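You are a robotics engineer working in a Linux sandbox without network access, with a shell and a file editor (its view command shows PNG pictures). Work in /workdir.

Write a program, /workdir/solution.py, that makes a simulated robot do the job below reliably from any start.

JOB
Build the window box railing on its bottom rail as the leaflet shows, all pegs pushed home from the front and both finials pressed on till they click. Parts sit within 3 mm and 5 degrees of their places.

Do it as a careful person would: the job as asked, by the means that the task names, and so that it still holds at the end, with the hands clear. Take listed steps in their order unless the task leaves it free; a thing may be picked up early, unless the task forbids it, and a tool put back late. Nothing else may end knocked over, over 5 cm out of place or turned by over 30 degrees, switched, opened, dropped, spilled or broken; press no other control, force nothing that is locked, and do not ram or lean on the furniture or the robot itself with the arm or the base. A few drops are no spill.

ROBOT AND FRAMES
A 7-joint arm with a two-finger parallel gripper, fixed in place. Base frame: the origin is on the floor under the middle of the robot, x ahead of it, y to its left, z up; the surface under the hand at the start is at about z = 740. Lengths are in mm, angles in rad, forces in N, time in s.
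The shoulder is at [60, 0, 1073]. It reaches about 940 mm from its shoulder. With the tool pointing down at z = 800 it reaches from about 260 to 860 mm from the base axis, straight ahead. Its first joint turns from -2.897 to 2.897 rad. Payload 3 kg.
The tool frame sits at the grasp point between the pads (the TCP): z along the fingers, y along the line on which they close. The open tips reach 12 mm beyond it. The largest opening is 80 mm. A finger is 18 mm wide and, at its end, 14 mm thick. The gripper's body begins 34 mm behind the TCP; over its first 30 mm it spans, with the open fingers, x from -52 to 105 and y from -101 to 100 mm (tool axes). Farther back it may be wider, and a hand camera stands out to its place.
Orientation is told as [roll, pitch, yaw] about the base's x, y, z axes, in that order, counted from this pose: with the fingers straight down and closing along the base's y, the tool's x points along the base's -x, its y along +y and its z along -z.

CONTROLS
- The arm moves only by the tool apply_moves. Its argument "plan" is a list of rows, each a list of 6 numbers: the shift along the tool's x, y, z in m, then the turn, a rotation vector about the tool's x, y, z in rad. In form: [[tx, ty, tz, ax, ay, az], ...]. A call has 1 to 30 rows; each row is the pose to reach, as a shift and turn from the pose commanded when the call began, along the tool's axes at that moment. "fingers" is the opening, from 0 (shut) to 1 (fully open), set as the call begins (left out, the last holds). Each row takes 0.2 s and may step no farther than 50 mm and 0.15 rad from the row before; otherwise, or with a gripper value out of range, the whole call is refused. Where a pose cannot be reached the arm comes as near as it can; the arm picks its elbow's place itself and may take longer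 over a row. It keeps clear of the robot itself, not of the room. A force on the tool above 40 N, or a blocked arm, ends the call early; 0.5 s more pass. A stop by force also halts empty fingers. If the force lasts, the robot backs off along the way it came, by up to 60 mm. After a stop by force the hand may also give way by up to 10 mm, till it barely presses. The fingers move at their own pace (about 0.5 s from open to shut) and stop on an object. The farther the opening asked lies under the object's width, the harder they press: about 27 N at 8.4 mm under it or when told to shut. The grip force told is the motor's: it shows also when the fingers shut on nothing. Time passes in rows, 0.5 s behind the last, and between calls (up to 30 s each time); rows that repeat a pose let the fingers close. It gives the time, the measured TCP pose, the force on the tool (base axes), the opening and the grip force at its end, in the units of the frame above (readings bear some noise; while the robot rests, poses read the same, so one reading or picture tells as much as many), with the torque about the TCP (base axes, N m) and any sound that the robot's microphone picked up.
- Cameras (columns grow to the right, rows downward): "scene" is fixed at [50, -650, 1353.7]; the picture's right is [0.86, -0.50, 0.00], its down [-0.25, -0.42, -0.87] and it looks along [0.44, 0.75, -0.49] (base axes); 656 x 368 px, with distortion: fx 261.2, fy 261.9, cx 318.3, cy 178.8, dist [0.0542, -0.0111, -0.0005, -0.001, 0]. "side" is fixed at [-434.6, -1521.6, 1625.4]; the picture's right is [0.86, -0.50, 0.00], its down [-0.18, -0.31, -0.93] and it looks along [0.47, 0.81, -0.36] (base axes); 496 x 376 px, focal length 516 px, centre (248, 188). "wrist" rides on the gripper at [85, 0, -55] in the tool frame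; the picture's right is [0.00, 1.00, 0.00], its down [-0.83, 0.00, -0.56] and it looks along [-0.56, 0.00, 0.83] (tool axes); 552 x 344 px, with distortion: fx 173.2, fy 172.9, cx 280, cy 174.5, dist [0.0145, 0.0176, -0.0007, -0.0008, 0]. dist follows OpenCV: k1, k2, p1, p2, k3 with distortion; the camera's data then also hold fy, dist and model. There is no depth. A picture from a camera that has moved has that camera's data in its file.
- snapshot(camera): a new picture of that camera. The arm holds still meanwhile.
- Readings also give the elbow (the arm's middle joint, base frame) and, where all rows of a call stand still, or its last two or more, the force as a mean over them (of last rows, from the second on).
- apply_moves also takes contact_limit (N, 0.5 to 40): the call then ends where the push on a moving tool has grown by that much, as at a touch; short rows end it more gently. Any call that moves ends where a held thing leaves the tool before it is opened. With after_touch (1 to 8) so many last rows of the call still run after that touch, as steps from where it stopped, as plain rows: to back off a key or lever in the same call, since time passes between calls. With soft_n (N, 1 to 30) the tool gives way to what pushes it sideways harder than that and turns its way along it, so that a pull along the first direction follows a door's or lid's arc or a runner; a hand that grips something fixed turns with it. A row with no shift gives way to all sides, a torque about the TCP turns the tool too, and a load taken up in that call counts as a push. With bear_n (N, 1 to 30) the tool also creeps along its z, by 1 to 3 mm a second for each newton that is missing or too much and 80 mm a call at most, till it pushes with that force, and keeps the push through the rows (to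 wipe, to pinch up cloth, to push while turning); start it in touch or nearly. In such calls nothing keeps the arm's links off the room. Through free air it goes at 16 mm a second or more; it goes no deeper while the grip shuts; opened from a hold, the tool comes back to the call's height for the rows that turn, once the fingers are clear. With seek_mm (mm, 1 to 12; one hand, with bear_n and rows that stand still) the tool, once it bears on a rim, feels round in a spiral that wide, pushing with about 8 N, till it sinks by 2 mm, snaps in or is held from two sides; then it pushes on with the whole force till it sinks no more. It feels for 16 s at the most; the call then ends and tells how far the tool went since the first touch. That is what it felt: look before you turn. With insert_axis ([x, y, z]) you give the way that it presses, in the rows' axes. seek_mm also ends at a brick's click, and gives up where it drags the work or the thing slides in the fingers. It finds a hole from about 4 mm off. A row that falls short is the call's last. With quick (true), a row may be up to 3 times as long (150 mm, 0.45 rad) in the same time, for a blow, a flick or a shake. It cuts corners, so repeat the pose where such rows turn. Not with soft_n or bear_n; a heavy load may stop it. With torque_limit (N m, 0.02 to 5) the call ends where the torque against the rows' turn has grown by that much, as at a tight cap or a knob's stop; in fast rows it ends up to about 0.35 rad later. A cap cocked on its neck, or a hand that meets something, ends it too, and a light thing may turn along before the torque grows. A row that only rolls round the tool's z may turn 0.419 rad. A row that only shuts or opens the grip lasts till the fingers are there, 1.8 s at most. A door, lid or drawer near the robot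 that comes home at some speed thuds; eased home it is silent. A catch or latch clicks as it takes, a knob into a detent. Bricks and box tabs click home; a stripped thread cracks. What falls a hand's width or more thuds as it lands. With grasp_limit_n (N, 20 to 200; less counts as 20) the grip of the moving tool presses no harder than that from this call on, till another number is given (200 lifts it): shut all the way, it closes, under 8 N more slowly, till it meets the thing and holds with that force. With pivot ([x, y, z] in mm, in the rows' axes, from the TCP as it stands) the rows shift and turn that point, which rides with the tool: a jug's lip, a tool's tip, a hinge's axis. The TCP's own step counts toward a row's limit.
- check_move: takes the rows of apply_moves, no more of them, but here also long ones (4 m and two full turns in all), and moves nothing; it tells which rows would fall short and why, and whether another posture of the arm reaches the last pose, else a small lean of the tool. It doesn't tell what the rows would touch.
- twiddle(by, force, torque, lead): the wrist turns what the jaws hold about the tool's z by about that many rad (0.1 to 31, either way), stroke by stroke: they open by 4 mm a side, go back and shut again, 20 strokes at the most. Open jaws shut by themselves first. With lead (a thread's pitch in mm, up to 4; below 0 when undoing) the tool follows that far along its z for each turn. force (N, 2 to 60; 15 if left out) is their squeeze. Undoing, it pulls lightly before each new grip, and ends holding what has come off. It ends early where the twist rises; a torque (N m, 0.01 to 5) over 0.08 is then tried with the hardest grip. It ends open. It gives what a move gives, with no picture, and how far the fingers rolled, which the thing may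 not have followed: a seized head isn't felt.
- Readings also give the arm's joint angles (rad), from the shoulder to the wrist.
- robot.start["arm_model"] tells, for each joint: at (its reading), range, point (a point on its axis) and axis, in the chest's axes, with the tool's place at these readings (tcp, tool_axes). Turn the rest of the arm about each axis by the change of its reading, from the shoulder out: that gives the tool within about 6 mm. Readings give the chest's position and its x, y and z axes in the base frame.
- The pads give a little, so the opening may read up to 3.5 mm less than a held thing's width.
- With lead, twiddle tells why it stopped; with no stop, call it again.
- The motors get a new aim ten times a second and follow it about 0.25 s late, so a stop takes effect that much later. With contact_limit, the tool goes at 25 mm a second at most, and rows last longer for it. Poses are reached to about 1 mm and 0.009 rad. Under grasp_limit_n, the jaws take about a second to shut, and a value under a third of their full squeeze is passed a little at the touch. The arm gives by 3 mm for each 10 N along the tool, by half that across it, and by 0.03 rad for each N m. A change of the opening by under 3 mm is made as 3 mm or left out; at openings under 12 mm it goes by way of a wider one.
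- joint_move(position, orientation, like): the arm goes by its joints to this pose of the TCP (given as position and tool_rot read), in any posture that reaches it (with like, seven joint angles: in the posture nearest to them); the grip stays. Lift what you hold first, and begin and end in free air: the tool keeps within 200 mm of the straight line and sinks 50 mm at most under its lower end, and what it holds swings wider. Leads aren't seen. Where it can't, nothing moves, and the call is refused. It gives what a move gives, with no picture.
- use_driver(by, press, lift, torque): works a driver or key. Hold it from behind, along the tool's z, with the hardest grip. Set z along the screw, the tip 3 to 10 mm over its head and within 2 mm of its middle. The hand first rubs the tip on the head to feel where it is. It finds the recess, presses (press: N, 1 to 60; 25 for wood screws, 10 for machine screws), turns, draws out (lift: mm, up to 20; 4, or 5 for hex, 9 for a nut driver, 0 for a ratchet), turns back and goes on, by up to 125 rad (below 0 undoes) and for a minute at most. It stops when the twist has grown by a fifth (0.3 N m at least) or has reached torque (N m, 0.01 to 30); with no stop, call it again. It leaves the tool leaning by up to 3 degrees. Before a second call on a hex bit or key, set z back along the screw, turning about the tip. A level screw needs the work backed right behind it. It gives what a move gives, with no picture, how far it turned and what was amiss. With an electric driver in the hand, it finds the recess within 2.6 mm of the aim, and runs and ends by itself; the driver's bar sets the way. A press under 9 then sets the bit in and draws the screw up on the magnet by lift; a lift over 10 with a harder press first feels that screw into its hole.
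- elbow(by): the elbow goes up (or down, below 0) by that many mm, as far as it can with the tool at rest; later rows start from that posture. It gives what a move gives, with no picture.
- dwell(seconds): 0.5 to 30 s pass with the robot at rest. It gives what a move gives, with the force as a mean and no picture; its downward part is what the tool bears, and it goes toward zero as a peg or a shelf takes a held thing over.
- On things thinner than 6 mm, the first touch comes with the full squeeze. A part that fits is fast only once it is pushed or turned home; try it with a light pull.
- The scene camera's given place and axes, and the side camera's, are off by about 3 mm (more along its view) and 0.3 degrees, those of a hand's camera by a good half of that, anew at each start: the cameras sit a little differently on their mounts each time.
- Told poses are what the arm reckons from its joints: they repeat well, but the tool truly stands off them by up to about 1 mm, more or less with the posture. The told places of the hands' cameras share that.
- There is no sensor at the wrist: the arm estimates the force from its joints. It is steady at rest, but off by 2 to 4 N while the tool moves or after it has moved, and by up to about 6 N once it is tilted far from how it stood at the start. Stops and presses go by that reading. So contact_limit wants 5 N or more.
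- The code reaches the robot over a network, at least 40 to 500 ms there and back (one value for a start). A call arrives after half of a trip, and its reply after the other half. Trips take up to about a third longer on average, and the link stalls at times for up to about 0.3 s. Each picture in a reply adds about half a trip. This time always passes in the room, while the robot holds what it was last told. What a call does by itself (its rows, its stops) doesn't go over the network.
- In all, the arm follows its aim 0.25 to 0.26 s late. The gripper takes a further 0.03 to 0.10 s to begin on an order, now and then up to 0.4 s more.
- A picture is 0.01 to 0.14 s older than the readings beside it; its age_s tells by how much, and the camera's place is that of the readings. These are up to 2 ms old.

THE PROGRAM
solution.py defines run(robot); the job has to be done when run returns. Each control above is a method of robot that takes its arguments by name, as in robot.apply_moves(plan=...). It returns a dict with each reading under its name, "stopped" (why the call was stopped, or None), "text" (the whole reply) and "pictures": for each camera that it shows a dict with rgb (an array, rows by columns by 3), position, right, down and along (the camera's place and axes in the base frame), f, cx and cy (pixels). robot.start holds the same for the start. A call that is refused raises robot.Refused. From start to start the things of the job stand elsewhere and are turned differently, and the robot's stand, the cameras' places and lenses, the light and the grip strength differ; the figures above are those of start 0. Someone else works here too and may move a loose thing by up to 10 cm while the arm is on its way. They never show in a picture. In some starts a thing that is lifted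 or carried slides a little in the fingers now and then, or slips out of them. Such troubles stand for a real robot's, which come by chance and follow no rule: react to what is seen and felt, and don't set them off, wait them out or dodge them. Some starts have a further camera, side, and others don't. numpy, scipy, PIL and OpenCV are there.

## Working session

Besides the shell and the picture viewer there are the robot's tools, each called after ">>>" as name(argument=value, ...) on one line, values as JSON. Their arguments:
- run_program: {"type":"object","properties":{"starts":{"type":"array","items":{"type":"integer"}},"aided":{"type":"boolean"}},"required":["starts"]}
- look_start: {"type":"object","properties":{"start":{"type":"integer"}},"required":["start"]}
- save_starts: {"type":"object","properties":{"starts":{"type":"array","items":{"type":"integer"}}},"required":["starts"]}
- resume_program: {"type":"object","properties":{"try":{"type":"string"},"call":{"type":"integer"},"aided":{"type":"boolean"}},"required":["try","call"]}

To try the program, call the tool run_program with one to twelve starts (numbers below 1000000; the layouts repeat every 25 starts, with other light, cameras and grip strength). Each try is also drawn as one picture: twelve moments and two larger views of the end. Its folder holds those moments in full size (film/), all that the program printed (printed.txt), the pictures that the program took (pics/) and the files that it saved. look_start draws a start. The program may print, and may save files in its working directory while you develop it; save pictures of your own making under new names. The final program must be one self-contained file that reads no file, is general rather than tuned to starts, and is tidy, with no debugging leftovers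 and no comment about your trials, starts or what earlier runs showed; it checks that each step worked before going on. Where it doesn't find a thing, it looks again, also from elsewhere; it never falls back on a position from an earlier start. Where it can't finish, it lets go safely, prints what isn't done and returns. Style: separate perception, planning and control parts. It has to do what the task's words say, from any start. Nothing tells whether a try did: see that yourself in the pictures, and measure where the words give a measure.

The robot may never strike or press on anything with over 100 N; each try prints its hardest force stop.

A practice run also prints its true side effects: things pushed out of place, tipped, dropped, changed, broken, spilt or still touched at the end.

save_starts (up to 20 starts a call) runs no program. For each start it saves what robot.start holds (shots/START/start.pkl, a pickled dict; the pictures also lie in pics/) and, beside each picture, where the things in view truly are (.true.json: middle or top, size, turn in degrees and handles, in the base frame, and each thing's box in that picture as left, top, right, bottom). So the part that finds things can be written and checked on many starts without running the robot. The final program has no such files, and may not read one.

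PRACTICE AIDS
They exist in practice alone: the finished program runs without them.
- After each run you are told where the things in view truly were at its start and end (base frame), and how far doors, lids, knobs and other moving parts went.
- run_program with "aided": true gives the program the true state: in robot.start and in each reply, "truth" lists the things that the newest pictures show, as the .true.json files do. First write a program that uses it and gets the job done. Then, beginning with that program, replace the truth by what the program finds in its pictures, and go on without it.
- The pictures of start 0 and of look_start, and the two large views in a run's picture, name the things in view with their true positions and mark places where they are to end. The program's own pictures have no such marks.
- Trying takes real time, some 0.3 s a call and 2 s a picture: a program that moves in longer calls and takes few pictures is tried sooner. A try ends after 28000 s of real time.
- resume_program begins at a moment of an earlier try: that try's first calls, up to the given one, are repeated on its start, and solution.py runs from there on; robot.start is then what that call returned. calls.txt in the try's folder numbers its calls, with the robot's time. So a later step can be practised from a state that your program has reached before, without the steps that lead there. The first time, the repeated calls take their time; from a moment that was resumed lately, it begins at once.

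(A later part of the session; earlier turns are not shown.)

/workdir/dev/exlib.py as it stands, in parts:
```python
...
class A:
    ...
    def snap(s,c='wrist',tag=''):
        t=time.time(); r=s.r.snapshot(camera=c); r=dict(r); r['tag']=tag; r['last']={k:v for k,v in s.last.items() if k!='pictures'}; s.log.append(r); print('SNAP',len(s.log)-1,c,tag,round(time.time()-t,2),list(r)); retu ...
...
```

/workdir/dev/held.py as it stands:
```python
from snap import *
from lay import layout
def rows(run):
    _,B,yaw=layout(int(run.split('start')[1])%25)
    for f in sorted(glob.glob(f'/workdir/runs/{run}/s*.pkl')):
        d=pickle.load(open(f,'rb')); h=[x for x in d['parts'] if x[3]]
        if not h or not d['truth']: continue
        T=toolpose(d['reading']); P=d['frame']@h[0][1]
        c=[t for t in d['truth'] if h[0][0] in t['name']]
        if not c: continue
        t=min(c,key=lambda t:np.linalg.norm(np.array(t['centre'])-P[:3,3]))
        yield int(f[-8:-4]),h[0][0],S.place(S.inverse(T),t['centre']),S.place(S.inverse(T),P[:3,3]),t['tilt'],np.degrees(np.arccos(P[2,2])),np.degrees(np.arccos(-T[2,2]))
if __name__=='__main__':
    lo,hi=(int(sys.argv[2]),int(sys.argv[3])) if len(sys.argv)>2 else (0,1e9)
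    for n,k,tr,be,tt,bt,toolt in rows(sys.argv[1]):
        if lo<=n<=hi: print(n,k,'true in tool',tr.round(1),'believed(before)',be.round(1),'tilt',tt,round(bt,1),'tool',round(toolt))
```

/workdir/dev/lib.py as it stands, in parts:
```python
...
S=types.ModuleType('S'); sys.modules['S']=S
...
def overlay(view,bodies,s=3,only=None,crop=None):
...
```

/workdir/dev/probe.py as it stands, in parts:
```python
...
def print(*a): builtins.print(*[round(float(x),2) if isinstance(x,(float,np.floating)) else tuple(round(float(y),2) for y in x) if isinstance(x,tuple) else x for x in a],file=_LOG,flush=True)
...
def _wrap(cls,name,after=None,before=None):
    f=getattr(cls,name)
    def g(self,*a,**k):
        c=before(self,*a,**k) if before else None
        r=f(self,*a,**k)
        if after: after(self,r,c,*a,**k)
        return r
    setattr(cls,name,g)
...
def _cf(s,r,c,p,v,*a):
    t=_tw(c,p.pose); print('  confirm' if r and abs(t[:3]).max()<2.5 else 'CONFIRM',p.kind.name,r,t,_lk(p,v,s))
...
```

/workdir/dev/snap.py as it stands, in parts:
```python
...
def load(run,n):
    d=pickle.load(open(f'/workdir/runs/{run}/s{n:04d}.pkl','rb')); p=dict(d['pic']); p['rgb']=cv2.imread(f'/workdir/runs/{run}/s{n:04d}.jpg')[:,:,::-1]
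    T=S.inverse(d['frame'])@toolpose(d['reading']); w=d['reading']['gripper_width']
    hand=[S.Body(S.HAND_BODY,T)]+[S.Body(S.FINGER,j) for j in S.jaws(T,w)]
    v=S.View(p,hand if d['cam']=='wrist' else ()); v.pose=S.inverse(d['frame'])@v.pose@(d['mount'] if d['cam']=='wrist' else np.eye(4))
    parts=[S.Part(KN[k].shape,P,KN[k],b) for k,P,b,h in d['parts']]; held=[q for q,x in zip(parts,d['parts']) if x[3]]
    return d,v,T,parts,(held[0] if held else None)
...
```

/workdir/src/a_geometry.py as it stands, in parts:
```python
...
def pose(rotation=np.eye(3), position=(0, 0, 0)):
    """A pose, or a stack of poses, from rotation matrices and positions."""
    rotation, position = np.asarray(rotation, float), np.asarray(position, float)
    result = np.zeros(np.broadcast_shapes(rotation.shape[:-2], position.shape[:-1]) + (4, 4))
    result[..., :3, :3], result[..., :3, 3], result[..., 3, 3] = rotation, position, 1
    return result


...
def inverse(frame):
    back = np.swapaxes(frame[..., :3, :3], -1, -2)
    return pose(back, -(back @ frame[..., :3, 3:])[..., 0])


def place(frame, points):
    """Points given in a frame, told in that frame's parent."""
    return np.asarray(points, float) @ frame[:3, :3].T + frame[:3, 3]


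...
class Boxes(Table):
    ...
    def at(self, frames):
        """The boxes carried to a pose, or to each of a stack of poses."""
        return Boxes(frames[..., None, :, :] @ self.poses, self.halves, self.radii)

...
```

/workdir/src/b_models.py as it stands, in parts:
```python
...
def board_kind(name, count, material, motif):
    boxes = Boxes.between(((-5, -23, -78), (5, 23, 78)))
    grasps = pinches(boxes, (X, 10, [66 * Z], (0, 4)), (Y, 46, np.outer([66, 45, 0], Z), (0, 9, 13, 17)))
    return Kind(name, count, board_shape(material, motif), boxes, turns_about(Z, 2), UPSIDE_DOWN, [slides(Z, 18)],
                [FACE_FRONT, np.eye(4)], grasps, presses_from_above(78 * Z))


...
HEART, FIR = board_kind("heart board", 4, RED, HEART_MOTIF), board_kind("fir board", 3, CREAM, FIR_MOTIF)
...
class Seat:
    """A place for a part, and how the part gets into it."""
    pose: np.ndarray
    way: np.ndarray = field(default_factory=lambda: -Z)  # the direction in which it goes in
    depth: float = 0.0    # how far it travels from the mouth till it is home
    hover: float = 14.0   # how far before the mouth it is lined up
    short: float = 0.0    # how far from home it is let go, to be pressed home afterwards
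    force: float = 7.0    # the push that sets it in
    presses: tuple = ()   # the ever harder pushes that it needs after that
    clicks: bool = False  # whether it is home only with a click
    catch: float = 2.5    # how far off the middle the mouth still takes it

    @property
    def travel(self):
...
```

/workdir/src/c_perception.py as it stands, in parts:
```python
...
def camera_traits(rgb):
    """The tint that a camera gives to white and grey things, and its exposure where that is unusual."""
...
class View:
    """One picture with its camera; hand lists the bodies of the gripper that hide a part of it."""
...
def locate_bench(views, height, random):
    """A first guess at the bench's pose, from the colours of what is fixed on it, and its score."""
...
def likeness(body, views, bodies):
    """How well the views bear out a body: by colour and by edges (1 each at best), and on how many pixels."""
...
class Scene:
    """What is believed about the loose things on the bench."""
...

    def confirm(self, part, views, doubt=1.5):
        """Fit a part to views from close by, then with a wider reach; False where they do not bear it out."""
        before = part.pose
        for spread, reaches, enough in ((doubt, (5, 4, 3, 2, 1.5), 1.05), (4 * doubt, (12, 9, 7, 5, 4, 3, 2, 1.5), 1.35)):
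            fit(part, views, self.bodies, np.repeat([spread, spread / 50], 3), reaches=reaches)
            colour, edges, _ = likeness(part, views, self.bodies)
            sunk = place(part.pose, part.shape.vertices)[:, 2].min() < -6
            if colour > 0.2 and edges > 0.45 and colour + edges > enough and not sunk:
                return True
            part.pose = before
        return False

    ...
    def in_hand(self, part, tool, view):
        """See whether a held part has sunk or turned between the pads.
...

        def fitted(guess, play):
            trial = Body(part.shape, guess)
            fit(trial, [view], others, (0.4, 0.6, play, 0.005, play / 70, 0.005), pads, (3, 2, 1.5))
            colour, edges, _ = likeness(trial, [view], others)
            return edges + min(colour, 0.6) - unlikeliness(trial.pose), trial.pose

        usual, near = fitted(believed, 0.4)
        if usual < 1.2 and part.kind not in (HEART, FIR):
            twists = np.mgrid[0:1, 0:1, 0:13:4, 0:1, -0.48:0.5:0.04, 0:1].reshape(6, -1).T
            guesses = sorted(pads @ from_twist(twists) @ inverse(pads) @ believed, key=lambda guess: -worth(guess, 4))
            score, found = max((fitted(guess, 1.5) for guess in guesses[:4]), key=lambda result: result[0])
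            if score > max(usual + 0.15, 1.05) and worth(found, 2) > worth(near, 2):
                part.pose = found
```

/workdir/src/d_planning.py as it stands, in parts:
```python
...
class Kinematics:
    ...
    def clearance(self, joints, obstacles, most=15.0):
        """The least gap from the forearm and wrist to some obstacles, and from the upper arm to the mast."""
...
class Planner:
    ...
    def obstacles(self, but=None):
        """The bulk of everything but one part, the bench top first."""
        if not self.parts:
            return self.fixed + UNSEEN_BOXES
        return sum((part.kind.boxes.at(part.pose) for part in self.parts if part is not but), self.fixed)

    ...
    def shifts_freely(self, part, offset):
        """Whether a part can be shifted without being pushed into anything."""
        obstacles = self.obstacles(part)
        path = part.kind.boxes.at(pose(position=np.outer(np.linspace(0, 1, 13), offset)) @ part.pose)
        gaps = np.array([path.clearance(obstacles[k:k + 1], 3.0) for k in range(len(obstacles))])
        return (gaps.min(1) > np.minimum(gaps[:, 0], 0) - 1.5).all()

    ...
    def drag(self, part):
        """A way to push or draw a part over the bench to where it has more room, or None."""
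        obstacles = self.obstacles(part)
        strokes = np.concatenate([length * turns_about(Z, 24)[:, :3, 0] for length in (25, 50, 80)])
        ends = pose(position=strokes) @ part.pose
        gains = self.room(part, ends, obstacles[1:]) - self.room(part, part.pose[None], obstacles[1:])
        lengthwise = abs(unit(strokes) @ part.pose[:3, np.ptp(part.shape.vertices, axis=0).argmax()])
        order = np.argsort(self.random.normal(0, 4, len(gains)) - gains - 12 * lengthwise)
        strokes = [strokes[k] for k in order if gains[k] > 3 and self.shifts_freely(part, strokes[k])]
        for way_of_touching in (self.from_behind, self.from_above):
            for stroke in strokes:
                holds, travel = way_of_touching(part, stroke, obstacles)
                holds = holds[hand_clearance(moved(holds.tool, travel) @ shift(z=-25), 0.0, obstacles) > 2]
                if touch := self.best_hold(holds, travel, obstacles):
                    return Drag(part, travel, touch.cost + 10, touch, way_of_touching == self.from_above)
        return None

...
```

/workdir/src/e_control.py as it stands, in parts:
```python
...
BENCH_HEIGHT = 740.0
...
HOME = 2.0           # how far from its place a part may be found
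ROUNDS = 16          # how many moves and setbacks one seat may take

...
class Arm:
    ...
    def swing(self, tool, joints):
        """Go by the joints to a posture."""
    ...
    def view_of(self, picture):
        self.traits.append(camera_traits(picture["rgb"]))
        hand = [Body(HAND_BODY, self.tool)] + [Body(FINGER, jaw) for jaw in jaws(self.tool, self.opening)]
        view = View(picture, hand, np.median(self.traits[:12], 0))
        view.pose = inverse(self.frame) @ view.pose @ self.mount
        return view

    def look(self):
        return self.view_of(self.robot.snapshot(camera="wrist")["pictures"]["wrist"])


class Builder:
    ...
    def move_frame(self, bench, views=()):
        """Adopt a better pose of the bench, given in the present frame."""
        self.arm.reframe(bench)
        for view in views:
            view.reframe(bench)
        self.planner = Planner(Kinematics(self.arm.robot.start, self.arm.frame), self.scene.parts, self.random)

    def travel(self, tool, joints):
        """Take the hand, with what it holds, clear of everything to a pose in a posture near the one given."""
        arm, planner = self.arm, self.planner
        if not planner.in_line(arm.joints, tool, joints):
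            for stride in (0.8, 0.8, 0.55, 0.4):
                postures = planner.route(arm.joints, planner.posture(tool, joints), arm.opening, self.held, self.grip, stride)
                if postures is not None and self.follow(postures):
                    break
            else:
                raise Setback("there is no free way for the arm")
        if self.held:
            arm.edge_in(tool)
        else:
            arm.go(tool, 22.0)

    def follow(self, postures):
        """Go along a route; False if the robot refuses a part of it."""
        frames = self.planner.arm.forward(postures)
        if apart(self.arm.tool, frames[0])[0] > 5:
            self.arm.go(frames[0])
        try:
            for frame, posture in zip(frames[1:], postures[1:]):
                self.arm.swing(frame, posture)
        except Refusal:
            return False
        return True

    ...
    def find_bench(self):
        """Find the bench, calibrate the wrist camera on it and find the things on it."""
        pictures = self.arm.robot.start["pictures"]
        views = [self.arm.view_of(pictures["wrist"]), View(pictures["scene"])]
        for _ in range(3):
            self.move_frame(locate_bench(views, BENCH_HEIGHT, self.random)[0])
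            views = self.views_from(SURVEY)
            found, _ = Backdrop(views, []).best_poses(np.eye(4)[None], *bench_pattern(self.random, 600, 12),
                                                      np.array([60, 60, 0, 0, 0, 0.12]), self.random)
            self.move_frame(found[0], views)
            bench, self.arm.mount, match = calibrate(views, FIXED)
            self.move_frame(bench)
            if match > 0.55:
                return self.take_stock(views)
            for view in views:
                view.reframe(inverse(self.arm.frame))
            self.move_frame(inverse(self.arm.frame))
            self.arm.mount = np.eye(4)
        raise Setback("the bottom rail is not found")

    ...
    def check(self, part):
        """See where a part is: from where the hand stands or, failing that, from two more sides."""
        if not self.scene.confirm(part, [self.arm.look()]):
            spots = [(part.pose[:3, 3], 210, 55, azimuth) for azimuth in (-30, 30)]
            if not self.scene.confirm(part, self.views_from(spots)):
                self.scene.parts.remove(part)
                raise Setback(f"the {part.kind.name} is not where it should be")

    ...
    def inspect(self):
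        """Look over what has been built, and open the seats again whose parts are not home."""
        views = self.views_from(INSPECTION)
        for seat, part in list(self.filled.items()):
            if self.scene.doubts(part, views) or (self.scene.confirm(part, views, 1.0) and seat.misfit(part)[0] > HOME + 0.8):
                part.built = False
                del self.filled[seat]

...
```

```bash
cd /workdir; cat dev/probe.py; cat dev/build.py; cat dev/lg.sh; cat dev/t_bench.py
```

```text
# ---- dev probe
import builtins,pickle,time,traceback,os
np.set_printoptions(precision=3,suppress=True,linewidth=250)
_LOG=open('log.txt','w'); _T0=time.time(); _N=[0,0]
def print(*a): builtins.print(*[round(float(x),2) if isinstance(x,(float,np.floating)) else tuple(round(float(y),2) for y in x) if isinstance(x,tuple) else x for x in a],file=_LOG,flush=True)
class _Proxy:
    def __init__(s,r): s._r=r; s.start=r.start; s.Refused=r.Refused
    def __getattr__(s,n):
        def f(**k):
            _N[0]+=1
            try: r=getattr(s._r,n)(**k)
            except s._r.Refused as e: print('  #',_N[0],n,'REFUSED',str(e)[:300],'FROM',s.b.arm.joints.tolist(),'TO',np.round(k.get('like',0),3).tolist()); raise
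            if n=='snapshot':
                b=s.b; c=k['camera']; p=dict(r['pictures'][c]); cv2.imwrite(f's{_N[0]:04d}.jpg',p.pop('rgb')[:,:,::-1],[1,96,cv2.IMWRITE_JPEG_SAMPLING_FACTOR,cv2.IMWRITE_JPEG_SAMPLING_FACTOR_444])
                pickle.dump(dict(pic=p,cam=c,reading={a:v for a,v in b.arm.reading.items() if a!='pictures'},frame=b.arm.frame,mount=b.arm.mount,truth=r.get('truth'),parts=[(q.kind.name,q.pose,q.built,q is b.held) for q in b.scene.parts]),open(f's{_N[0]:04d}.pkl','wb'))
                print('  #',_N[0],'snap')
            else:
                ex={a:v for a,v in r.items() if a not in('stopped','text','time','position','tool_rot','force','ft_torque','gripper_width','gripper_force','joint angles','elbow','chest position','chest axes','pictures','truth') and 'joints allow' not in a and 'stopped' not in a and 'mean' not in a}
                print('  #',_N[0],n[:5],r['time'],{a:(len(v) if a=='plan' else round(v,2)) for a,v in k.items() if a not in('position','orientation','like')},place(inverse(s.b.arm.frame),r['position']).round(1),'F',(np.array(r['force'])@s.b.arm.frame[:3,:3]).round(),'w',r['gripper_width'],('dq',np.abs(np.array(r['joint angles'])-k['like']).max().round(2)) [1] if 'like' in k else '',(r['stopped'] or '').replace('the force on the tool changed by as much as was asked; the commanded pose now lies on the ro','CONTACT')[:110].split('CONTACT')[0],(str(ex)[-110:]+' Q '+str(r['joint angles']) if 'reach' in str(ex) else ex) or '')
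            return r
        return f
_upd=Scene.update
def _update(self,views):
    _upd(self,views); _N[1]+=1
    print('UPDATE',[(p.kind.name[:4],p.pose[:3,3].round().astype(int).tolist()) for p in self.parts if not p.built],'missing',[k.name for k in KINDS if self.missing(k)])
    if _N[1]==1: pickle.dump((_P.b.arm.frame,[(p.kind.name,p.pose) for p in self.parts]),open('lay.pkl','wb'))
Scene.update=_update
def _wrap(cls,name,after=None,before=None):
    f=getattr(cls,name)
    def g(self,*a,**k):
        c=before(self,*a,**k) if before else None
        r=f(self,*a,**k)
        if after: after(self,r,c,*a,**k)
        return r
    setattr(cls,name,g)
_i=lambda v:np.round(v).astype(int).tolist()
_tw=lambda a,b:(to_twist(inverse(a)@b)*[1,1,1,57.3,57.3,57.3]).round(1)
_lk=lambda p,v,s:'%.2f %.2f %d'%likeness(p,v,s.bodies)
def _cf(s,r,c,p,v,*a):
    t=_tw(c,p.pose); print('  confirm' if r and abs(t[:3]).max()<2.5 else 'CONFIRM',p.kind.name,r,t,_lk(p,v,s))
_wrap(Scene,'confirm',_cf,lambda s,p,*a:p.pose)
_wrap(Scene,'in_hand',lambda s,r,c,p,T,v:print('  grip' if p.pose is c else 'GRIP SHIFT',_tw(np.eye(4),inverse(T)@p.pose@inverse(c)@T),_lk(p,[v],s)),lambda s,p,*a:p.pose)
_wrap(Planner,'next_move',lambda s,r,c,*a:print('move',type(r).__name__,*([r.part.kind.name,_i(r.part.pose[:3,3]),_i(r.stroke) if isinstance(r,Drag) else r.seat and _i(r.seat.pose[:3,3]),r.cost,'t',_P.b.arm.reading['time']] if r else [])))
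_wrap(Builder,'insert',lambda s,r,c,*a:print('  inserted' if _N[0]-c<9 else 'INSERTED',r,'calls',_N[0]-c),lambda *a:_N[0])
_wrap(Builder,'press',lambda s,r,c,p,seat,f:print('  pressed',seat.misfit(p),seat in s.pressed))
_wrap(Builder,'inspect',lambda s,*a:print('inspected',[(p.kind.name[:3],)+tuple(np.round(np.multiply(seat.misfit(p),[1,1,57.3]),1).tolist()) for seat,p in s.filled.items() if np.abs(np.multiply(seat.misfit(p),[1,1,20])).max()>1.2],len(s.filled)))
_cal=calibrate
def calibrate(*a):
    r=_cal(*a); print('bench',r[2],to_twist(r[1])); return r
def _sb(self,m): Exception.__init__(self,m); print('SETBACK',m[:150],'#',_N[0])
Setback.__init__=_sb
_B=Builder; _run=run
def Builder(robot):
    _P.b=_B(_P); MAIN(_P.b); return _P.b
def run(robot):
    global _P
    _P=_Proxy(robot)
    try: _run(_P)
    except Exception: print(traceback.format_exc()); builtins.print(traceback.format_exc()[-300:])
    print('END',round(time.time()-_T0),'cpu',round(time.process_time()),'t',_P.b.arm.reading['time'])
import sys,glob
s=''.join(open(f).read() for f in sorted(glob.glob('/workdir/src/*.py')))
mode=sys.argv[1] if len(sys.argv)>1 else 'dev'
if mode!='final':
    s="import os\nos.environ['OMP_NUM_THREADS']=os.environ['OPENBLAS_NUM_THREADS']='1'\n"+s+open('/workdir/dev/probe.py').read()
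    s+={'dev':'def MAIN(b): pass\n','survey':'def MAIN(b): b.build=b.find_bench\n'}.get(mode) or open(mode).read()
open('/workdir/solution.py','w').write(s.rstrip('\n')+'\n')
#!/bin/bash
# brief log: only notable lines
for r in "$@"; do echo "== $r"; grep -v '^  ' /workdir/runs/$r/log.txt | awk '/^move/{m=$0; next} {if(m!=""){print m; m=""} print}' | cut -c1-${W:-170} | sed 's/^UPDATE.*missing/UPDATE missing/' ; done
import os; os.environ['OMP_NUM_THREADS']='1'
from lib import *
from S import *
from lay import layout
E=[]
for s in sorted(int(x) for x in os.listdir('/workdir/shots')):
    d=pickle.load(open(f'/workdir/shots/{s}/start.pkl','rb')); T,B,yaw=layout(s)
    V=[View(d['pictures']['wrist'],hand(d)),View(d['pictures']['scene'])]
    P,sc=locate_bench(V,740,np.random.default_rng(1)); e=to_twist(inverse(B)@P); E.append((s,np.linalg.norm(e[:2]),abs(e[5])/DEG,sc))
E=np.array(E); print(np.percentile(E[:,1:],[0,50,90,100],axis=0)); print(E[np.argsort(-E[:,1])[:6]])
```

```bash
cd /workdir; cat dev/slides.py; cat dev/state.py; cat dev/snap.py; ls runs | tr '\n' ' '; df -h /workdir | tail -1
```

```text
from held import *
import re
for run in sys.argv[1:]:
    L={int(m.group(1)):l for l in open(f'/workdir/runs/{run}/log.txt') if (m:=re.match(r'  # (\d+)',l))}
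    prev=None; cnt=0
    for r in rows(run):
        cnt+=1
        if prev and prev[1]==r[1]:
            mid=[L.get(k,'') for k in range(prev[0],r[0])]
            if not any('fingers' in l for l in mid) and not any('stopped' in l or 'contact' in l for l in mid) and np.linalg.norm(r[2]-prev[2])>1.6:
                print(run,prev[0],r[0],r[1],prev[2].round(1),r[2].round(1),'tilt',prev[4],r[4],'tool',round(prev[6]),round(r[6]))
        if (not prev or any('fingers' in L.get(k,'') for k in range(prev[0],r[0]))) and np.linalg.norm(r[2]-r[3])>2.2:
            print(run,'first',r[0],r[1],r[3].round(1),r[2].round(1),'tilt',r[4],round(r[5]))
        prev=r
    print(run,cnt,'held pictures', sum('left the tool' in l for l in L.values()),'slips')
from lib import *
from S import *
import os
def state(run,n):
    f=sorted(x for x in glob.glob(f'/workdir/runs/{run}/s[0-9]*.pkl') if int(x[-8:-4])<=n)[-1]; d=pickle.load(open(f,'rb'))
    K={k.name:k for k in KINDS+(LEAFLET,)}; parts=[Part(K[a].shape,p,K[a],b) for a,p,b,h in d['parts']]
    st=pickle.load(open(f'/workdir/shots/{int(run.split("start")[1])%25}/start.pkl','rb'))
    return d,parts,Planner(Kinematics(st,d['frame']),parts,np.random.default_rng(0)),np.array(d['reading']['joint angles'])
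import os; os.environ['OMP_NUM_THREADS']='1'
from lib import *
KN={k.name:k for k in S.KINDS+(S.LEAFLET,)}
def load(run,n):
    d=pickle.load(open(f'/workdir/runs/{run}/s{n:04d}.pkl','rb')); p=dict(d['pic']); p['rgb']=cv2.imread(f'/workdir/runs/{run}/s{n:04d}.jpg')[:,:,::-1]
    T=S.inverse(d['frame'])@toolpose(d['reading']); w=d['reading']['gripper_width']
    hand=[S.Body(S.HAND_BODY,T)]+[S.Body(S.FINGER,j) for j in S.jaws(T,w)]
    v=S.View(p,hand if d['cam']=='wrist' else ()); v.pose=S.inverse(d['frame'])@v.pose@(d['mount'] if d['cam']=='wrist' else np.eye(4))
    parts=[S.Part(KN[k].shape,P,KN[k],b) for k,P,b,h in d['parts']]; held=[q for q,x in zip(parts,d['parts']) if x[3]]
    return d,v,T,parts,(held[0] if held else None)
if __name__=='__main__':
    run=sys.argv[1]; ims=[]
    for n in sys.argv[2:]:
        d,v,T,parts,held=load(run,int(n)); b=S.FIXED+parts
        ims.append(overlay(v,b,2 if len(sys.argv)<=4 else 1,only=S.FIXED[:4]+parts))
    if len(ims)%2 and len(ims)>2: ims.append(ims[0]*0)
    cv2.imwrite('/workdir/v/a.png',np.vstack(ims) if len(ims)<=2 else np.vstack([np.hstack(ims[i:i+2]) for i in range(0,len(ims),2)]))
003_start6 004_start0 004_start1 004_start10 004_start11 004_start2 004_start3 004_start4 004_start5 004_start6 004_start7 004_start8 004_start9 005_start6 006_start6 007_start1 007_start6 008_start6 009_start1 009_start10 009_start3 009_start6 010_start12 010_start13 010_start14 010_start15 010_start16 010_start17 010_start18 010_start19 011_start17 011_start19 012_start0 012_start17 012_start19 012_start2 012_start20 012_start21 012_start22 012_start23 012_start24 012_start4 012_start5 012_start8 /dev/vda        252G  3.1G   79G   4% /
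```

```bash
cd /workdir/dev; cat held.py; OMP_NUM_THREADS=1 python slides.py 012_start0 012_start17 012_start19 012_start2 012_start20 012_start21 012_start23 012_start24 012_start4 012_start5 012_start8 010_start12 010_start13 010_start14 010_start15 010_start16 010_start18 010_start19 2>&1 | cut -c1-170 | tail -70
```

```text
from snap import *
from lay import layout
def rows(run):
    _,B,yaw=layout(int(run.split('start')[1])%25)
    for f in sorted(glob.glob(f'/workdir/runs/{run}/s*.pkl')):
        d=pickle.load(open(f,'rb')); h=[x for x in d['parts'] if x[3]]
        if not h or not d['truth']: continue
        T=toolpose(d['reading']); P=d['frame']@h[0][1]
        c=[t for t in d['truth'] if h[0][0] in t['name']]
        if not c: continue
        t=min(c,key=lambda t:np.linalg.norm(np.array(t['centre'])-P[:3,3]))
        yield int(f[-8:-4]),h[0][0],S.place(S.inverse(T),t['centre']),S.place(S.inverse(T),P[:3,3]),t['tilt'],np.degrees(np.arccos(P[2,2])),np.degrees(np.arccos(-T[2,2]))
if __name__=='__main__':
    lo,hi=(int(sys.argv[2]),int(sys.argv[3])) if len(sys.argv)>2 else (0,1e9)
    for n,k,tr,be,tt,bt,toolt in rows(sys.argv[1]):
        if lo<=n<=hi: print(n,k,'true in tool',tr.round(1),'believed(before)',be.round(1),'tilt',tt,round(bt,1),'tool',round(toolt))
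012_start0 first 45 post [0.2 0.  6.9] [-3.  -1.3  5.8] tilt 90 91
012_start0 first 167 heart board [ 0.  -0.  65.6] [-1.1  2.1 65.9] tilt 0 0
012_start0 first 208 heart board [-0.2 -0.  66.1] [-0.9  2.4 67.3] tilt 0 1
012_start0 first 231 heart board [-22.1  -0.   62.1] [-20.4  -1.5  63.5] tilt 0 1
012_start0 32 held pictures 0 slips
012_start17 34 held pictures 1 slips
012_start19 first 291 fir board [ 0.3 -0.  66.6] [ 1.3  1.1 84.4] tilt 0 1
012_start19 first 439 fir board [ 0.1 -0.  66. ] [-0.9  0.  68.5] tilt 1 1
012_start19 37 held pictures 0 slips
012_start2 first 335 heart board [-22.8   0.   61.9] [-20.2   0.6  61.9] tilt 0 2
012_start2 first 515 finial [-0.8  0.   6.5] [0.1 0.1 4.2] tilt 0 1
012_start2 32 held pictures 0 slips
012_start20 33 held pictures 0 slips
012_start21 first 450 finial [ 0.1 -0.   6.5] [ 1.4 -0.4  4.7] tilt 0 4
012_start21 33 held pictures 1 slips
012_start23 first 133 finial [2.4 0.  9.1] [-0.   0.   9.7] tilt 0 2
012_start23 first 248 heart board [-22.9   0.   62.6] [-21.3   1.3  61.4] tilt 0 1
012_start23 first 446 finial [-0.2  0.   7.2] [ 1.6 -0.4  4.7] tilt 0 3
012_start23 33 held pictures 0 slips
012_start24 first 464 finial [-0.4  0.   7.3] [2.2 0.5 6.6] tilt 0 3
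012_start24 33 held pictures 0 slips
012_start4 first 507 finial [ 4.6 -0.   6.2] [2.7 0.6 7.4] tilt 0 2
012_start4 35 held pictures 1 slips
012_start5 first 206 heart board [ 0.4  0.  66.4] [ 1.6 -1.2 67.8] tilt 6 7
012_start5 first 306 heart board [-22.8  -0.   62. ] [-20.2   0.4  63.7] tilt 0 2
012_start5 first 479 finial [-0.4 -0.   6.8] [1.  0.6 5. ] tilt 0 3
012_start5 35 held pictures 0 slips
012_start8 first 90 post [-28.1  -0.   14.4] [-27.7  -0.7  11.9] tilt 90 91
012_start8 34 held pictures 2 slips
010_start12 first 416 fir board [-22.6  -0.   61.7] [-21.6   0.6  65.2] tilt 0 2
010_start12 first 567 finial [-6.5  0.   7.4] [-7.7  0.6 10.2] tilt 85 84
010_start12 34 held pictures 1 slips
010_start13 first 42 post [-0.1 -0.  73.7] [ 1.5 -0.  70.5] tilt 0 1
010_start13 first 309 fir board [-22.4   0.   61.4] [-20.6  -1.2  59.3] tilt 0 1
010_start13 33 held pictures 1 slips
010_start14 first 474 peg [19.6  0.   1.6] [17.3  0.3  2.1] tilt 15 49
010_start14 first 545 finial [-6.7 -0.   8.4] [-4.5 -0.1  5.2] tilt 85 85
010_start14 33 held pictures 0 slips
010_start15 first 130 finial [ 3.3 -0.   5.8] [1.5 0.  7.4] tilt 0 3
010_start15 first 247 heart board [-23.1  -0.   61.2] [-21.    0.6  60.8] tilt 0 1
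010_start15 first 489 finial [-1.1 -0.   7.1] [ 0.2 -0.4  4.5] tilt 0 1
010_start15 33 held pictures 0 slips
010_start16 first 277 heart board [42.3 -0.  63.5] [40.6  0.7 66.8] tilt 0 1
010_start16 first 339 heart board [-23.1   0.   62.1] [-24.1  -0.4  64.3] tilt 3 3
010_start16 first 506 finial [-0.2  0.   7.1] [3.  0.4 5.7] tilt 0 3
010_start16 38 held pictures 0 slips
010_start18 first 177 heart board [ 0.4  0.  66. ] [ 2.6 -0.1 66. ] tilt 0 1
010_start18 first 197 heart board [11.2  0.  65.4] [13.5  0.2 65. ] tilt 0 1
010_start18 32 held pictures 0 slips
010_start19 first 159 post [-47.3   0.   61.5] [-46.7   0.5  59.1] tilt 90 90
010_start19 first 871 peg [-23.2   0.   16.9] [-21.6   0.2  15.1] tilt 62 12
010_start19 first 907 peg [-24.1   0.   15.2] [-22.7  -0.3  12.7] tilt 31 21
010_start19 39 held pictures 2 slips
```

```bash
cd /workdir/dev; cat > t_hand3.py <<'EOF'
from snap import *
from lay import layout
import time
for run in sys.argv[1:]:
    out=[]
    for f in sorted(glob.glob(f'/workdir/runs/{run}/s*.pkl')):
        n=int(f[-8:-4]); d=pickle.load(open(f,'rb')); h=[x for x in d['parts'] if x[3]]
        if not h or 'board' not in h[0][0] or not d['truth']: continue
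        d,v,T,parts,held=load(run,n)
        c=[t for t in d['truth'] if h[0][0] in t['name']]
        P=d['frame']@held.pose; Tb=d['frame']@T
        t=min(c,key=lambda t:np.linalg.norm(np.array(t['centre'])-P[:3,3]))
        err=S.place(S.inverse(Tb),t['centre'])-S.place(S.inverse(Tb),P[:3,3])
        sc=S.Scene(None); sc.parts=parts; b=held.pose
        lk=S.likeness(held,[v],sc.bodies)
        sc.in_hand(held,T,v)
        out.append('%.2f'%(lk[0]+lk[1]))
        if held.pose is not b or abs(err).max()>4.5: print(' ',run,n,h[0][0],'w',d['reading']['gripper_width'],'true',err.round(1),'found',(S.place(S.inverse(T),held.pose[:3,3])-S.place(S.inverse(T),b[:3,3])).round(1),np.round(lk,2),np.round(S.likeness(held,[v],sc.bodies),2))
    print(run,' '.join(out))
EOF
cat lib.py | head -20; sed -i 's/if usual < 1.2 and part.kind not in (HEART, FIR):/if usual < 1.2:/; s/np.mgrid\[0:1, 0:1, 0:13:4, 0:1, -0.48/np.mgrid[0:1, 0:1, 0:25:4, 0:1, -0.48/' ../src/c_perception.py; cd ..; python dev/build.py dev; cd dev; OMP_NUM_THREADS=1 python t_hand3.py 012_start19 012_start0 012_start17 012_start2 012_start20 012_start21 2>&1 | cut -c1-170
```

```text
import glob,pickle,sys,types,numpy as np,cv2
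sys.path.insert(0,'/workdir/dev')
from mont import mont
S=types.ModuleType('S'); sys.modules['S']=S
for f in sorted(glob.glob('/workdir/src/*.py')): exec(compile(open(f).read(),f,'exec'),S.__dict__)
np.set_printoptions(precision=2,suppress=True,linewidth=170)
def toolpose(r): return S.pose(S.Rotation.from_euler('xyz',r['tool_rot']).as_matrix()@np.diag([-1.,1,-1]),r['position'])
def overlay(view,bodies,s=3,only=None,crop=None):
    im=cv2.resize(view.rgb[:,:,::-1].astype(np.uint8),None,fx=s,fy=s,interpolation=cv2.INTER_CUBIC)
    for b in (only or bodies):
        e=S.visible_edges(view,b,bodies)
        for p,k in zip(e['pixels'],e['kind']): cv2.circle(im,tuple(np.int32(np.round((p+.5)*s-.5))),1,[(255,255,0),(255,0,255),(0,255,255)][k],-1)
    if crop is not None:
        c=np.int32((view.project(np.array(crop[0],float))[0]+.5)*s); w,h=crop[1:]
        im=cv2.getRectSubPix(im,(w,h),(float(np.clip(c[0],0,im.shape[1]-1)),float(np.clip(c[1],0,im.shape[0]-1))))
    return im[::-1,::-1].copy() if view.hand else im
def hand(r):
    T=toolpose(r); w=r['gripper_width']; return [S.Body(S.HAND_BODY,T),S.Body(S.FINGER,T@S.shift(y=w/2)),S.Body(S.FINGER,T@S.HALF_TURN@S.shift(y=w/2))]
  012_start19 291 fir board w 8.9 true [ 1.   1.1 17.8] found [ 0.4 -0.6 18.4] [  -0.11    0.48 2492.  ] [   0.47    0.87 1991.  ]
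  012_start19 297 fir board w 8.9 true [ 0.6  1.9 18.1] found [0. 0. 0.] [  -0.13    0.42 1919.  ] [  -0.13    0.42 1919.  ]
  012_start19 444 fir board w 10.1 true [-1.   0.2  3. ] found [ 9.  -0.7 -0.9] [   0.42    0.37 2001.  ] [   0.47    0.67 1939.  ]
012_start19 1.49 1.29 1.30 1.26 1.34 1.44 1.41 1.35 1.10 0.76 0.37 0.29 1.04 1.15 -1.74 1.12 1.25 0.79
012_start0 1.20 0.94 1.17 1.38 1.14 1.38 1.25 1.18 1.07 0.55 0.99 0.36 0.94 0.74
012_start17 1.24 1.23 1.12 1.32 1.24 1.45 1.50 1.49 1.30 0.71 1.40 1.12 0.71 1.54 1.04
012_start2 1.52 1.58 1.65 1.75 1.57 1.80 1.34 1.28 1.40 0.50 1.77 1.15 1.67 1.29
012_start20 1.61 1.52 1.44 1.60 1.49 1.60 1.38 1.25 1.54 1.01 1.65 1.14 1.54 1.36
012_start21 1.66 1.42 1.47 1.71 1.71 1.59 1.04 1.09 1.51 1.45 -2.10 1.47 1.50 1.29
```

```bash
cd /workdir/dev; cat > t_hand4.py <<'EOF'
from snap import *
ims=[]
for run,ns in (('012_start19',(291,444)),('012_start21',None),('012_start0',None)):
    if ns is None:
        L=[]
        for f in sorted(glob.glob(f'/workdir/runs/{run}/s*.pkl')):
            n=int(f[-8:-4]); d=pickle.load(open(f,'rb')); h=[x for x in d['parts'] if x[3]]
            if h and 'board' in h[0][0]:
                d,v,T,parts,held=load(run,n); lk=S.likeness(held,[v],S.FIXED+parts); L.append((lk[0]+lk[1],n,lk))
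        ns=[x[1] for x in sorted(L)[:2]]; print(run,sorted(L)[:2])
    for n in ns:
        d,v,T,parts,held=load(run,n); ims.append(overlay(v,S.FIXED+parts,2,only=[held])[60:600,400:700])
cv2.imwrite('/workdir/v/a.png',np.hstack(ims))
EOF
OMP_NUM_THREADS=1 python t_hand4.py
```

```text
012_start21 [(np.float64(-2.0986163871849417), 330, (np.float32(-2.8104806), np.float64(0.711864207450068), 2666)), (np.float64(1.0374240863987372), 285, (np.float32(0.7312068), np.float64(0.30621731168712835), 2268))]
012_start0 [(np.float64(0.3558363445809001), 280, (np.float32(-0.03810859), np.float64(0.393944935571205), 1902)), (np.float64(0.5508221892101447), 259, (np.float32(0.08363693), np.float64(0.46718525713512105), 1878))]
```

View /workdir/v/a.png

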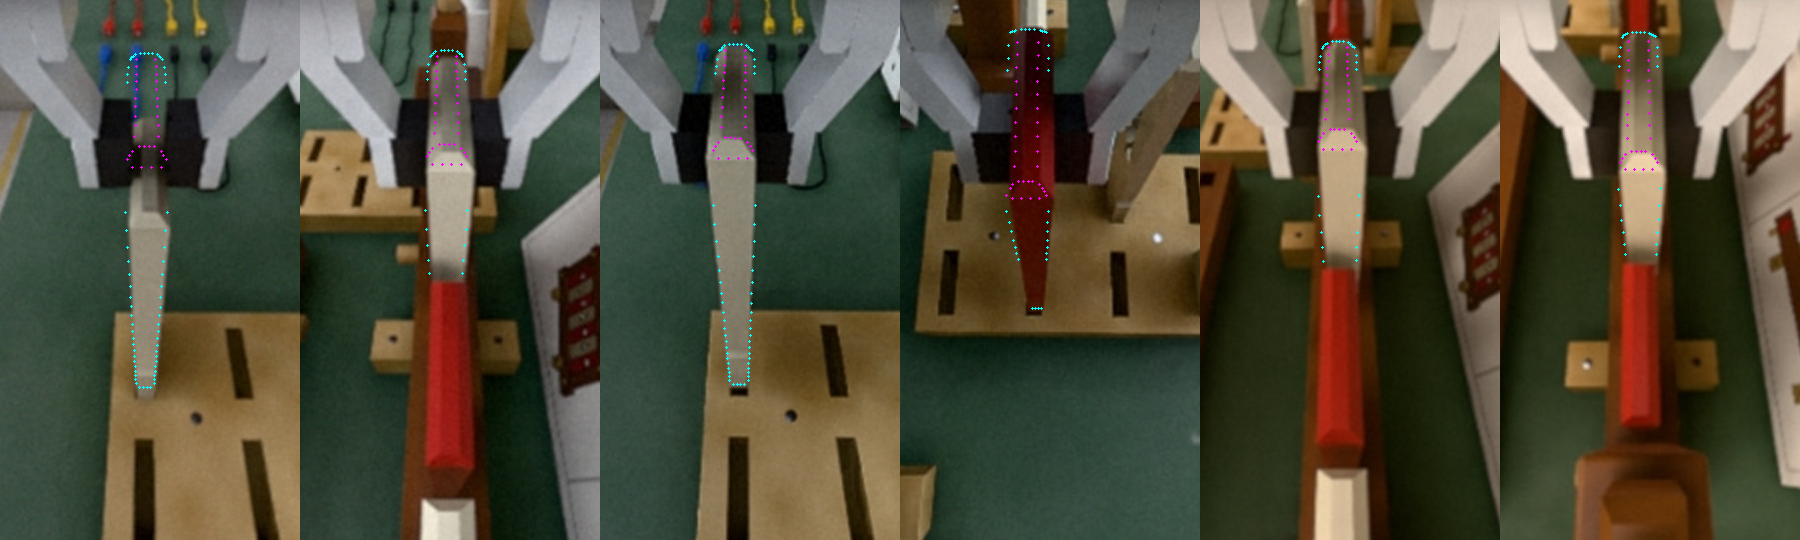

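```bash
cd /workdir; grep -n -A22 '# 32[2] ' runs/012_start21/log.txt | cut -c1-150; W=150 dev/lg.sh 012_start21 | head -30
```

```text
391:  # 322 apply 509.5 {'plan': 1} [-17.2 -92.6 250.8] F [ 0.  0. -1.] w 25.0   {'stops so far': '2, the hardest at 40 N'}
392-  # 323 joint 511.9 {} [-166.1  369.4  217.8] F [-0.  1. -0.] w 25.0 0.05  {'stops so far': '2, the hardest at 40 N'}
393-  # 324 apply 513.7 {'plan': 2} [-150.7  370.3  200.8] F [ 0. -0. -1.] w 25.0   {'stops so far': '2, the hardest at 40 N'}
394-  # 325 snap
395-  confirm fir board True [ 0.5  0.1 -0.   0.9 -0.  -0.3] 0.98 0.92 1337
396-  # 326 apply 515.0 {'plan': 3} [-150.   369.2  176.7] F [0. 0. 1.] w 25.0   {'stops so far': '2, the hardest at 40 N'}
397-  # 327 apply 517.5 {'plan': 9, 'contact_limit': 8.0} [-150.   369.2  150.3] F [0. 0. 1.] w 25.0   {'stops so far': '2, the hardest at 40 N'}
398-  # 328 apply 518.4 {'plan': 1, 'fingers': 0.0} [-150.   369.2  150.4] F [0. 0. 1.] w 10.0   {'stops so far': '2, the hardest at 40 N'}
399-  # 329 apply 520.0 {'plan': 5} [-149.8  369.1  184. ] F [ 0. -1. -1.] w 10.0   {'stops so far': '2, the hardest at 40 N'}
400-  # 330 snap
401-  grip [0. 0. 0. 0. 0. 0.] 0.95 0.71 2666
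402-  # 331 apply 521.3 {'plan': 1} [-166.9  368.2  200.8] F [ 1. -0. -1.] w 10.0   {'stops so far': '2, the hardest at 40 N'}
403-  # 332 joint 522.7 {} [-105.6  215.1  235. ] F [ 1. -0. -1.] w 10.0 0.05  {'stops so far': '2, the hardest at 40 N'}
404-  # 333 joint 524.1 {} [-51.   -0.5 271.3] F [-0.  1. -1.] w 10.0 0.06  {'stops so far': '2, the hardest at 40 N'}
405-  # 334 apply 525.1 {'plan': 2} [-21.6   0.  241.7] F [-0. -0.  0.] w 10.0   {'stops so far': '2, the hardest at 40 N'}
406-  # 335 apply 527.1 {'plan': 7, 'contact_limit': 12.0} [ -0.3   0.1 219.9] F [-0.  0. -0.] w 10.0   {'stops so far': '2, the hardest at 40 N'}
407-  # 336 snap
408-  grip [ 0. -0.  0. -0.  0. -0.] 0.88 0.66 2038
409-  # 337 apply 528.1 {'plan': 1} [ -0.5   0.1 220.2] F [-0.  0. -0.] w 10.0   {'stops so far': '2, the hardest at 40 N'}
410-  # 338 apply 531.5 {'plan': 14, 'contact_limit': 8.0} [  0.6   0.3 184.4] F [-0. -1.  5.] w 10.0   {'stops so far': '2, the hardest at 40 N'}
411-  inserted 0.51 calls 2
412-  # 339 apply 532.9 {'plan': 1, 'fingers': 0.31} [  0.6   0.3 184.4] F [-0. -0. -1.] w 25.0   {'stops so far': '2, the hardest at 40 N'}
413-  # 340 apply 534.5 {'plan': 5} [ -0.6   0.3 230.6] F [ 1. -0. -1.] w 25.0   {'stops so far': '2, the hardest at 40 N'}
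== 012_start21
bench 0.79 [-2.838  0.807  2.129 -0.002 -0.003 -0.001]
UPDATE [('leaf', [176, 14, 0]), ('hear', [-150, 300, 84]), ('fir ', [-150, 370, 84]), ('fir ', [-90, 300, 84]), ('hear', [-90, 370, 84]), ('fir ', [-3
move Transfer heart board [-30, 370, 84] [0, 51, 118] 0.46 t 359.6
SETBACK the part has slipped out # 217
UPDATE [('fir ', [-150, 370, 85]), ('fir ', [-90, 300, 84]), ('fir ', [-30, 300, 84]), ('hear', [30, 300, 83]), ('top ', [-155, 0, 27]), ('fini', [-21
move Transfer finial [-146, -353, 24] [0, 200, 240] 0.3 t 687.0
INSERTED 0.29 calls 10
move Transfer finial [-213, -289, 23] [0, -200, 240] 0.3 t 736.2
CONFIRM fir board True [-0.1 -0.6 -2.6 -0.7 -0.1  0. ] 0.99 0.93 3418
inspected [('hea', -1.5, 0.4, 1.8), ('hea', -1.3, 0.8, 3.0), ('hea', -2.0, 0.1, 1.6), ('fir', -1.4, 0.7, 0.3), ('fir', -1.7, 0.4, 0.3), ('fir', -1.6, 
The railing is built.
END 956 cpu 135 t 791.8
```

```bash
cd /workdir; python - <<'EOF'
import re
def sub(f,a,b):
    s=open(f).read(); assert s.count(a)==1,(f,a,s.count(a)); open(f,'w').write(s.replace(a,b))
e='src/e_control.py'; c='src/c_perception.py'; d='src/d_planning.py'; b='src/b_models.py'
sub(e,'''        views = [self.arm.view_of(pictures["wrist"]), View(pictures["scene"])]
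        for _ in range(3):
            self.move_frame(locate_bench(views, BENCH_HEIGHT, self.random)[0])
''','''        first, views = [self.arm.view_of(pictures["wrist"]), View(pictures["scene"])], []
        for _ in range(3):
            self.move_frame(locate_bench(first + views[::4], BENCH_HEIGHT, self.random)[0])
''')
sub(e,'''            for stride in (0.8, 0.8, 0.55, 0.4):''','''            for stride in (0.8, 0.8, 0.8, 0.55, 0.55, 0.4):''')
sub(e,'''        """Go along a route; False if the robot refuses a part of it."""''','''        """Go along a route; False if the robot refuses a part of it, or takes another posture on the way."""''')
sub(e,'''            for frame, posture in zip(frames[1:], postures[1:]):
                self.arm.swing(frame, posture)
''','''            for before, posture, frame in zip(postures, postures[1:], frames[1:]):
                if abs(self.arm.joints - before).max() > STRAYED:
                    return False
                self.arm.swing(frame, posture)
''')
sub(e,'''ROUNDS = 16 ''','''STRAYED = 0.3        # how far a joint may be from where a route would have it
ROUNDS = 16 ''')
sub(e,'''        if not self.scene.confirm(part, [self.arm.look()]):
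            spots''','''        if not self.scene.confirm(part, [self.arm.look()], widely=False):
            spots''')
sub(e,'''(self.scene.confirm(part, views, 1.0) and''','''(self.scene.confirm(part, views, doubt=1.0) and''')
sub(c,'''    def confirm(self, part, views, doubt=1.5):
        """Fit a part to views from close by, then with a wider reach; False where they do not bear it out."""
        before = part.pose
        for spread, reaches, enough in ((doubt, (5, 4, 3, 2, 1.5), 1.05), (4 * doubt, (12, 9, 7, 5, 4, 3, 2, 1.5), 1.35)):
''','''    def confirm(self, part, views, doubt=1.5, widely=True):
        """Fit a part to views from close by, if need be with a wider reach; False where they do not bear it out."""
        before = part.pose
        near, wide = (doubt, (5, 4, 3, 2, 1.5), 1.05), (4 * doubt, (12, 9, 7, 5, 4, 3, 2, 1.5), 1.35)
        for spread, reaches, enough in (near, wide) if widely else (near,):
''')
sub(c,'''            twists = np.mgrid[0:1, 0:1, 0:25:4, 0:1, -0.48:0.5:0.04, 0:1].reshape(6, -1).T
''','''            swing = 0.0 if part.kind in (HEART, FIR) else 0.48   # boards hang straight, and are seen edge-on
            twists = np.mgrid[0:1, 0:1, 0:25:4, 0:1, -swing:swing + 0.01:0.04, 0:1].reshape(6, -1).T
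''')
sub(d,'''        obstacles = self.obstacles(part)
        strokes = np.concatenate(''','''        obstacles = self.obstacles(part)
        if part.kind.boxes.at(part.pose[None]).clearance(self.fixed, 3.0) < -5:
            return None
        strokes = np.concatenate(''')
sub(d,'''        """A way to push or draw a part over the bench to where it has more room, or None."""''','''        """A way to push or draw a part that sticks in nothing to where it has more room, or None."""''')
sub(b,'(X, 10, [66 * Z], (0, 4))','(X, 10, [56 * Z, 66 * Z], (0, 4))')
sub(b,'hover: float = 14.0','hover: float = 22.0')
sub('dev/probe.py',"_cal=calibrate","_wrap(Builder,'follow',lambda s,r,c,*a:None if r else print('FOLLOW False #',_N[0]))\n_cal=calibrate")
sub('dev/probe.py',"def _cf(s,r,c,p,v,*a):","def _cf(s,r,c,p,v,*a,**k):")
sub('dev/probe.py',"_wrap(Scene,'confirm',_cf,lambda s,p,*a:p.pose)","_wrap(Scene,'confirm',_cf,lambda s,p,*a,**k:p.pose)")
sub('dev/snap.py',"def load(run,n):","""import functools
@functools.lru_cache
def traits(run):
    return np.median([S.camera_traits(cv2.imread(f)[:,:,::-1]) for f in sorted(glob.glob(f'/workdir/runs/{run}/s[0-9]*.jpg'))[:11]],0)
def load(run,n):""")
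sub('dev/snap.py',"v=S.View(p,hand if d['cam']=='wrist' else ())","v=S.View(p,hand,traits(run))")
EOF
cat src/a_geometry.py | sed -n '/^class Boxes/,$p' | head -120; cd dev; OMP_NUM_THREADS=1 python t_hand3.py 012_start19 012_start0 012_start17 012_start2 012_start20 012_start21 012_start23 012_start24 012_start4 012_start5 012_start8 010_start12 010_start13 010_start14 010_start15 010_start16 010_start18 2>&1 | cut -c1-170
```

```text
class Boxes(Table):
    """Boxes with rounded edges: the pose and half size of each one's core, and a radius round it."""
    poses: np.ndarray
    halves: np.ndarray
    radii: np.ndarray

    @staticmethod
    def between(*corners):
        """Boxes from (low corner, high corner) or (low corner, high corner, radius of the edges)."""
        low, high = (np.array([box[k] for box in corners], float) for k in (0, 1))
        radii = np.array([box[2] if len(box) > 2 else 0.0 for box in corners], float)
        return Boxes(pose(position=(low + high) / 2), (high - low) / 2 - radii[:, None], radii)

    @staticmethod
    def rods(starts, ends, radii):
        along = unit(ends - starts)
        side = unit(cross(along, np.roll(along, 1, -1) * [1, -1, 1] + [0.3, 0.1, 0.2]))
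        halves = np.linalg.norm(ends - starts, axis=-1)[..., None] / 2 * Z
        return Boxes(pose(np.stack([side, cross(along, side), along], -1), (starts + ends) / 2), halves, np.array(radii))

    def at(self, frames):
        """The boxes carried to a pose, or to each of a stack of poses."""
        return Boxes(frames[..., None, :, :] @ self.poses, self.halves, self.radii)

    def extents(self):
        """Half sizes of the upright boxes that hold these."""
        return (abs(self.poses[..., :3, :3]) @ self.halves[..., None])[..., 0] + self.radii[..., None]

    def contain(self, points):
        return np.any([np.linalg.norm(np.maximum(abs(place(inverse(frame), points)) - half, 0), axis=-1) <= radius
                       for frame, half, radius in zip(self.poses, self.halves, self.radii)], 0)

    def clearance(self, others, most=15.0):
        """The least gap, up to most, to some other boxes: one figure for each pose of a stack."""
        poses = self.poses.reshape(-1, *self.poses.shape[-3:])
        halves = np.broadcast_to(self.halves, poses.shape[:2] + (3,))
        centres, extents = poses[..., :3, 3], self.extents().reshape(halves.shape) + most
        result = np.full(len(poses), most)
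        for frame, half, radius, extent in zip(others.poses, others.halves, others.radii, others.extents()):
            stack, box = np.nonzero((abs(centres - frame[:3, 3]) < extents + extent).all(-1))
            if len(stack):
                gaps = separation(inverse(frame) @ poses[stack, box], halves[stack, box], half)
                np.minimum.at(result, stack, gaps - self.radii[box] - radius)
        return result


def separation(poses, halves, half):
    """Gaps between boxes at these poses and one box at the origin, by separating axes."""
    own = poses[:, :3, :3].transpose(0, 2, 1)
    centres = poses[:, None, :3, 3]
    nearest = np.clip(centres, -half, half)
    nearest -= centres + np.clip(((nearest - centres) * own).sum(2), -halves, halves)[:, None] @ own
    crossed = cross(own[:, :, None], np.eye(3)).reshape(-1, 9, 3)
    axes = unit(np.concatenate([np.broadcast_to(np.eye(3), own.shape), own, crossed, nearest], 1) + 1e-7)
    reach = abs(axes) @ half + (abs(axes @ poses[:, :3, :3]) * halves[:, None]).sum(2)
    return (abs((axes * centres).sum(2)) - reach).max(1)


  012_start19 291 fir board w 8.9 true [ 1.   1.1 17.8] found [ 0.4 -0.6 18.4] [   0.22    0.48 2492.  ] [   0.86    0.87 1991.  ]
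  012_start19 297 fir board w 8.9 true [ 0.6  1.9 18.1] found [-1.2 -0.5 18.6] [   0.19    0.42 1919.  ] [   0.57    0.76 1376.  ]
012_start19 1.50 1.31 1.31 1.25 1.36 1.44 1.41 1.36 1.23 1.24 0.71 0.60 1.22 1.34 1.37 0.82 1.35 1.23
012_start0 1.21 0.93 1.18 1.37 1.14 1.38 1.25 1.19 0.86 1.10 0.91 0.64 0.87 0.85
012_start17 1.25 1.22 1.12 1.31 1.25 1.45 1.50 1.49 1.28 1.07 1.36 1.05 1.03 1.51 1.08
012_start2 1.52 1.57 1.64 1.74 1.56 1.79 1.34 1.29 1.39 1.29 1.77 1.53 1.68 1.59
012_start20 1.62 1.52 1.44 1.59 1.49 1.60 1.38 1.27 1.58 1.56 1.65 1.58 1.54 1.46
012_start21 1.66 1.42 1.49 1.71 1.71 1.59 1.04 1.09 1.52 1.50 1.68 1.57 1.55 1.39
012_start23 1.39 1.41 1.29 1.51 1.34 1.45 1.38 1.37 1.13 1.33 1.43 1.27 1.22 1.32
012_start24 1.20 1.25 0.89 1.33 1.47 1.68 1.55 1.51 1.04 1.01 1.04 1.04 1.03 1.09
012_start4 1.56 1.33 1.48 1.51 1.37 1.47 1.43 1.38 1.33 1.37 1.39 1.36 1.43 1.41
012_start5 1.18 1.06 0.56 0.69 1.05 1.45 1.13 1.23 1.41 1.47 1.16 1.35 1.00 0.80 0.97 1.00
012_start8 0.98 1.06 1.11 1.31 1.04 1.12 1.37 1.40 1.00 1.26 1.03 0.66 0.98 0.93
  010_start12 422 fir board w 9.9 true [1.  1.  3.4] found [-0.6  0.6  3.1] [   0.43    0.42 2059.  ] [   0.53    0.71 1903.  ]
010_start12 1.43 1.28 1.48 1.69 1.43 1.52 1.40 1.30 1.12 1.13 1.56 0.91 0.78 0.85
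010_start13 1.60 1.29 1.53 1.61 1.54 1.58 1.40 1.34 1.01 1.15 1.10 1.31 1.07 1.49
010_start14 1.33 1.26 1.48 1.39 1.20 1.40 1.00 1.37 1.27 1.17 1.25 1.23 0.88 1.06
010_start15 1.52 1.35 1.16 1.48 1.25 1.52 1.20 1.24 1.62 1.61 1.55 1.70 1.66 1.46
010_start16 1.31 1.22 1.52 1.32 1.21 1.55 1.27 1.31 1.14 1.07 1.15 1.11 1.57 1.53 1.62 1.47 1.26 1.44
010_start18 1.81 1.62 1.76 1.72 1.49 1.70 1.42 1.45 1.49 1.51 1.80 1.73 1.68 1.75
```

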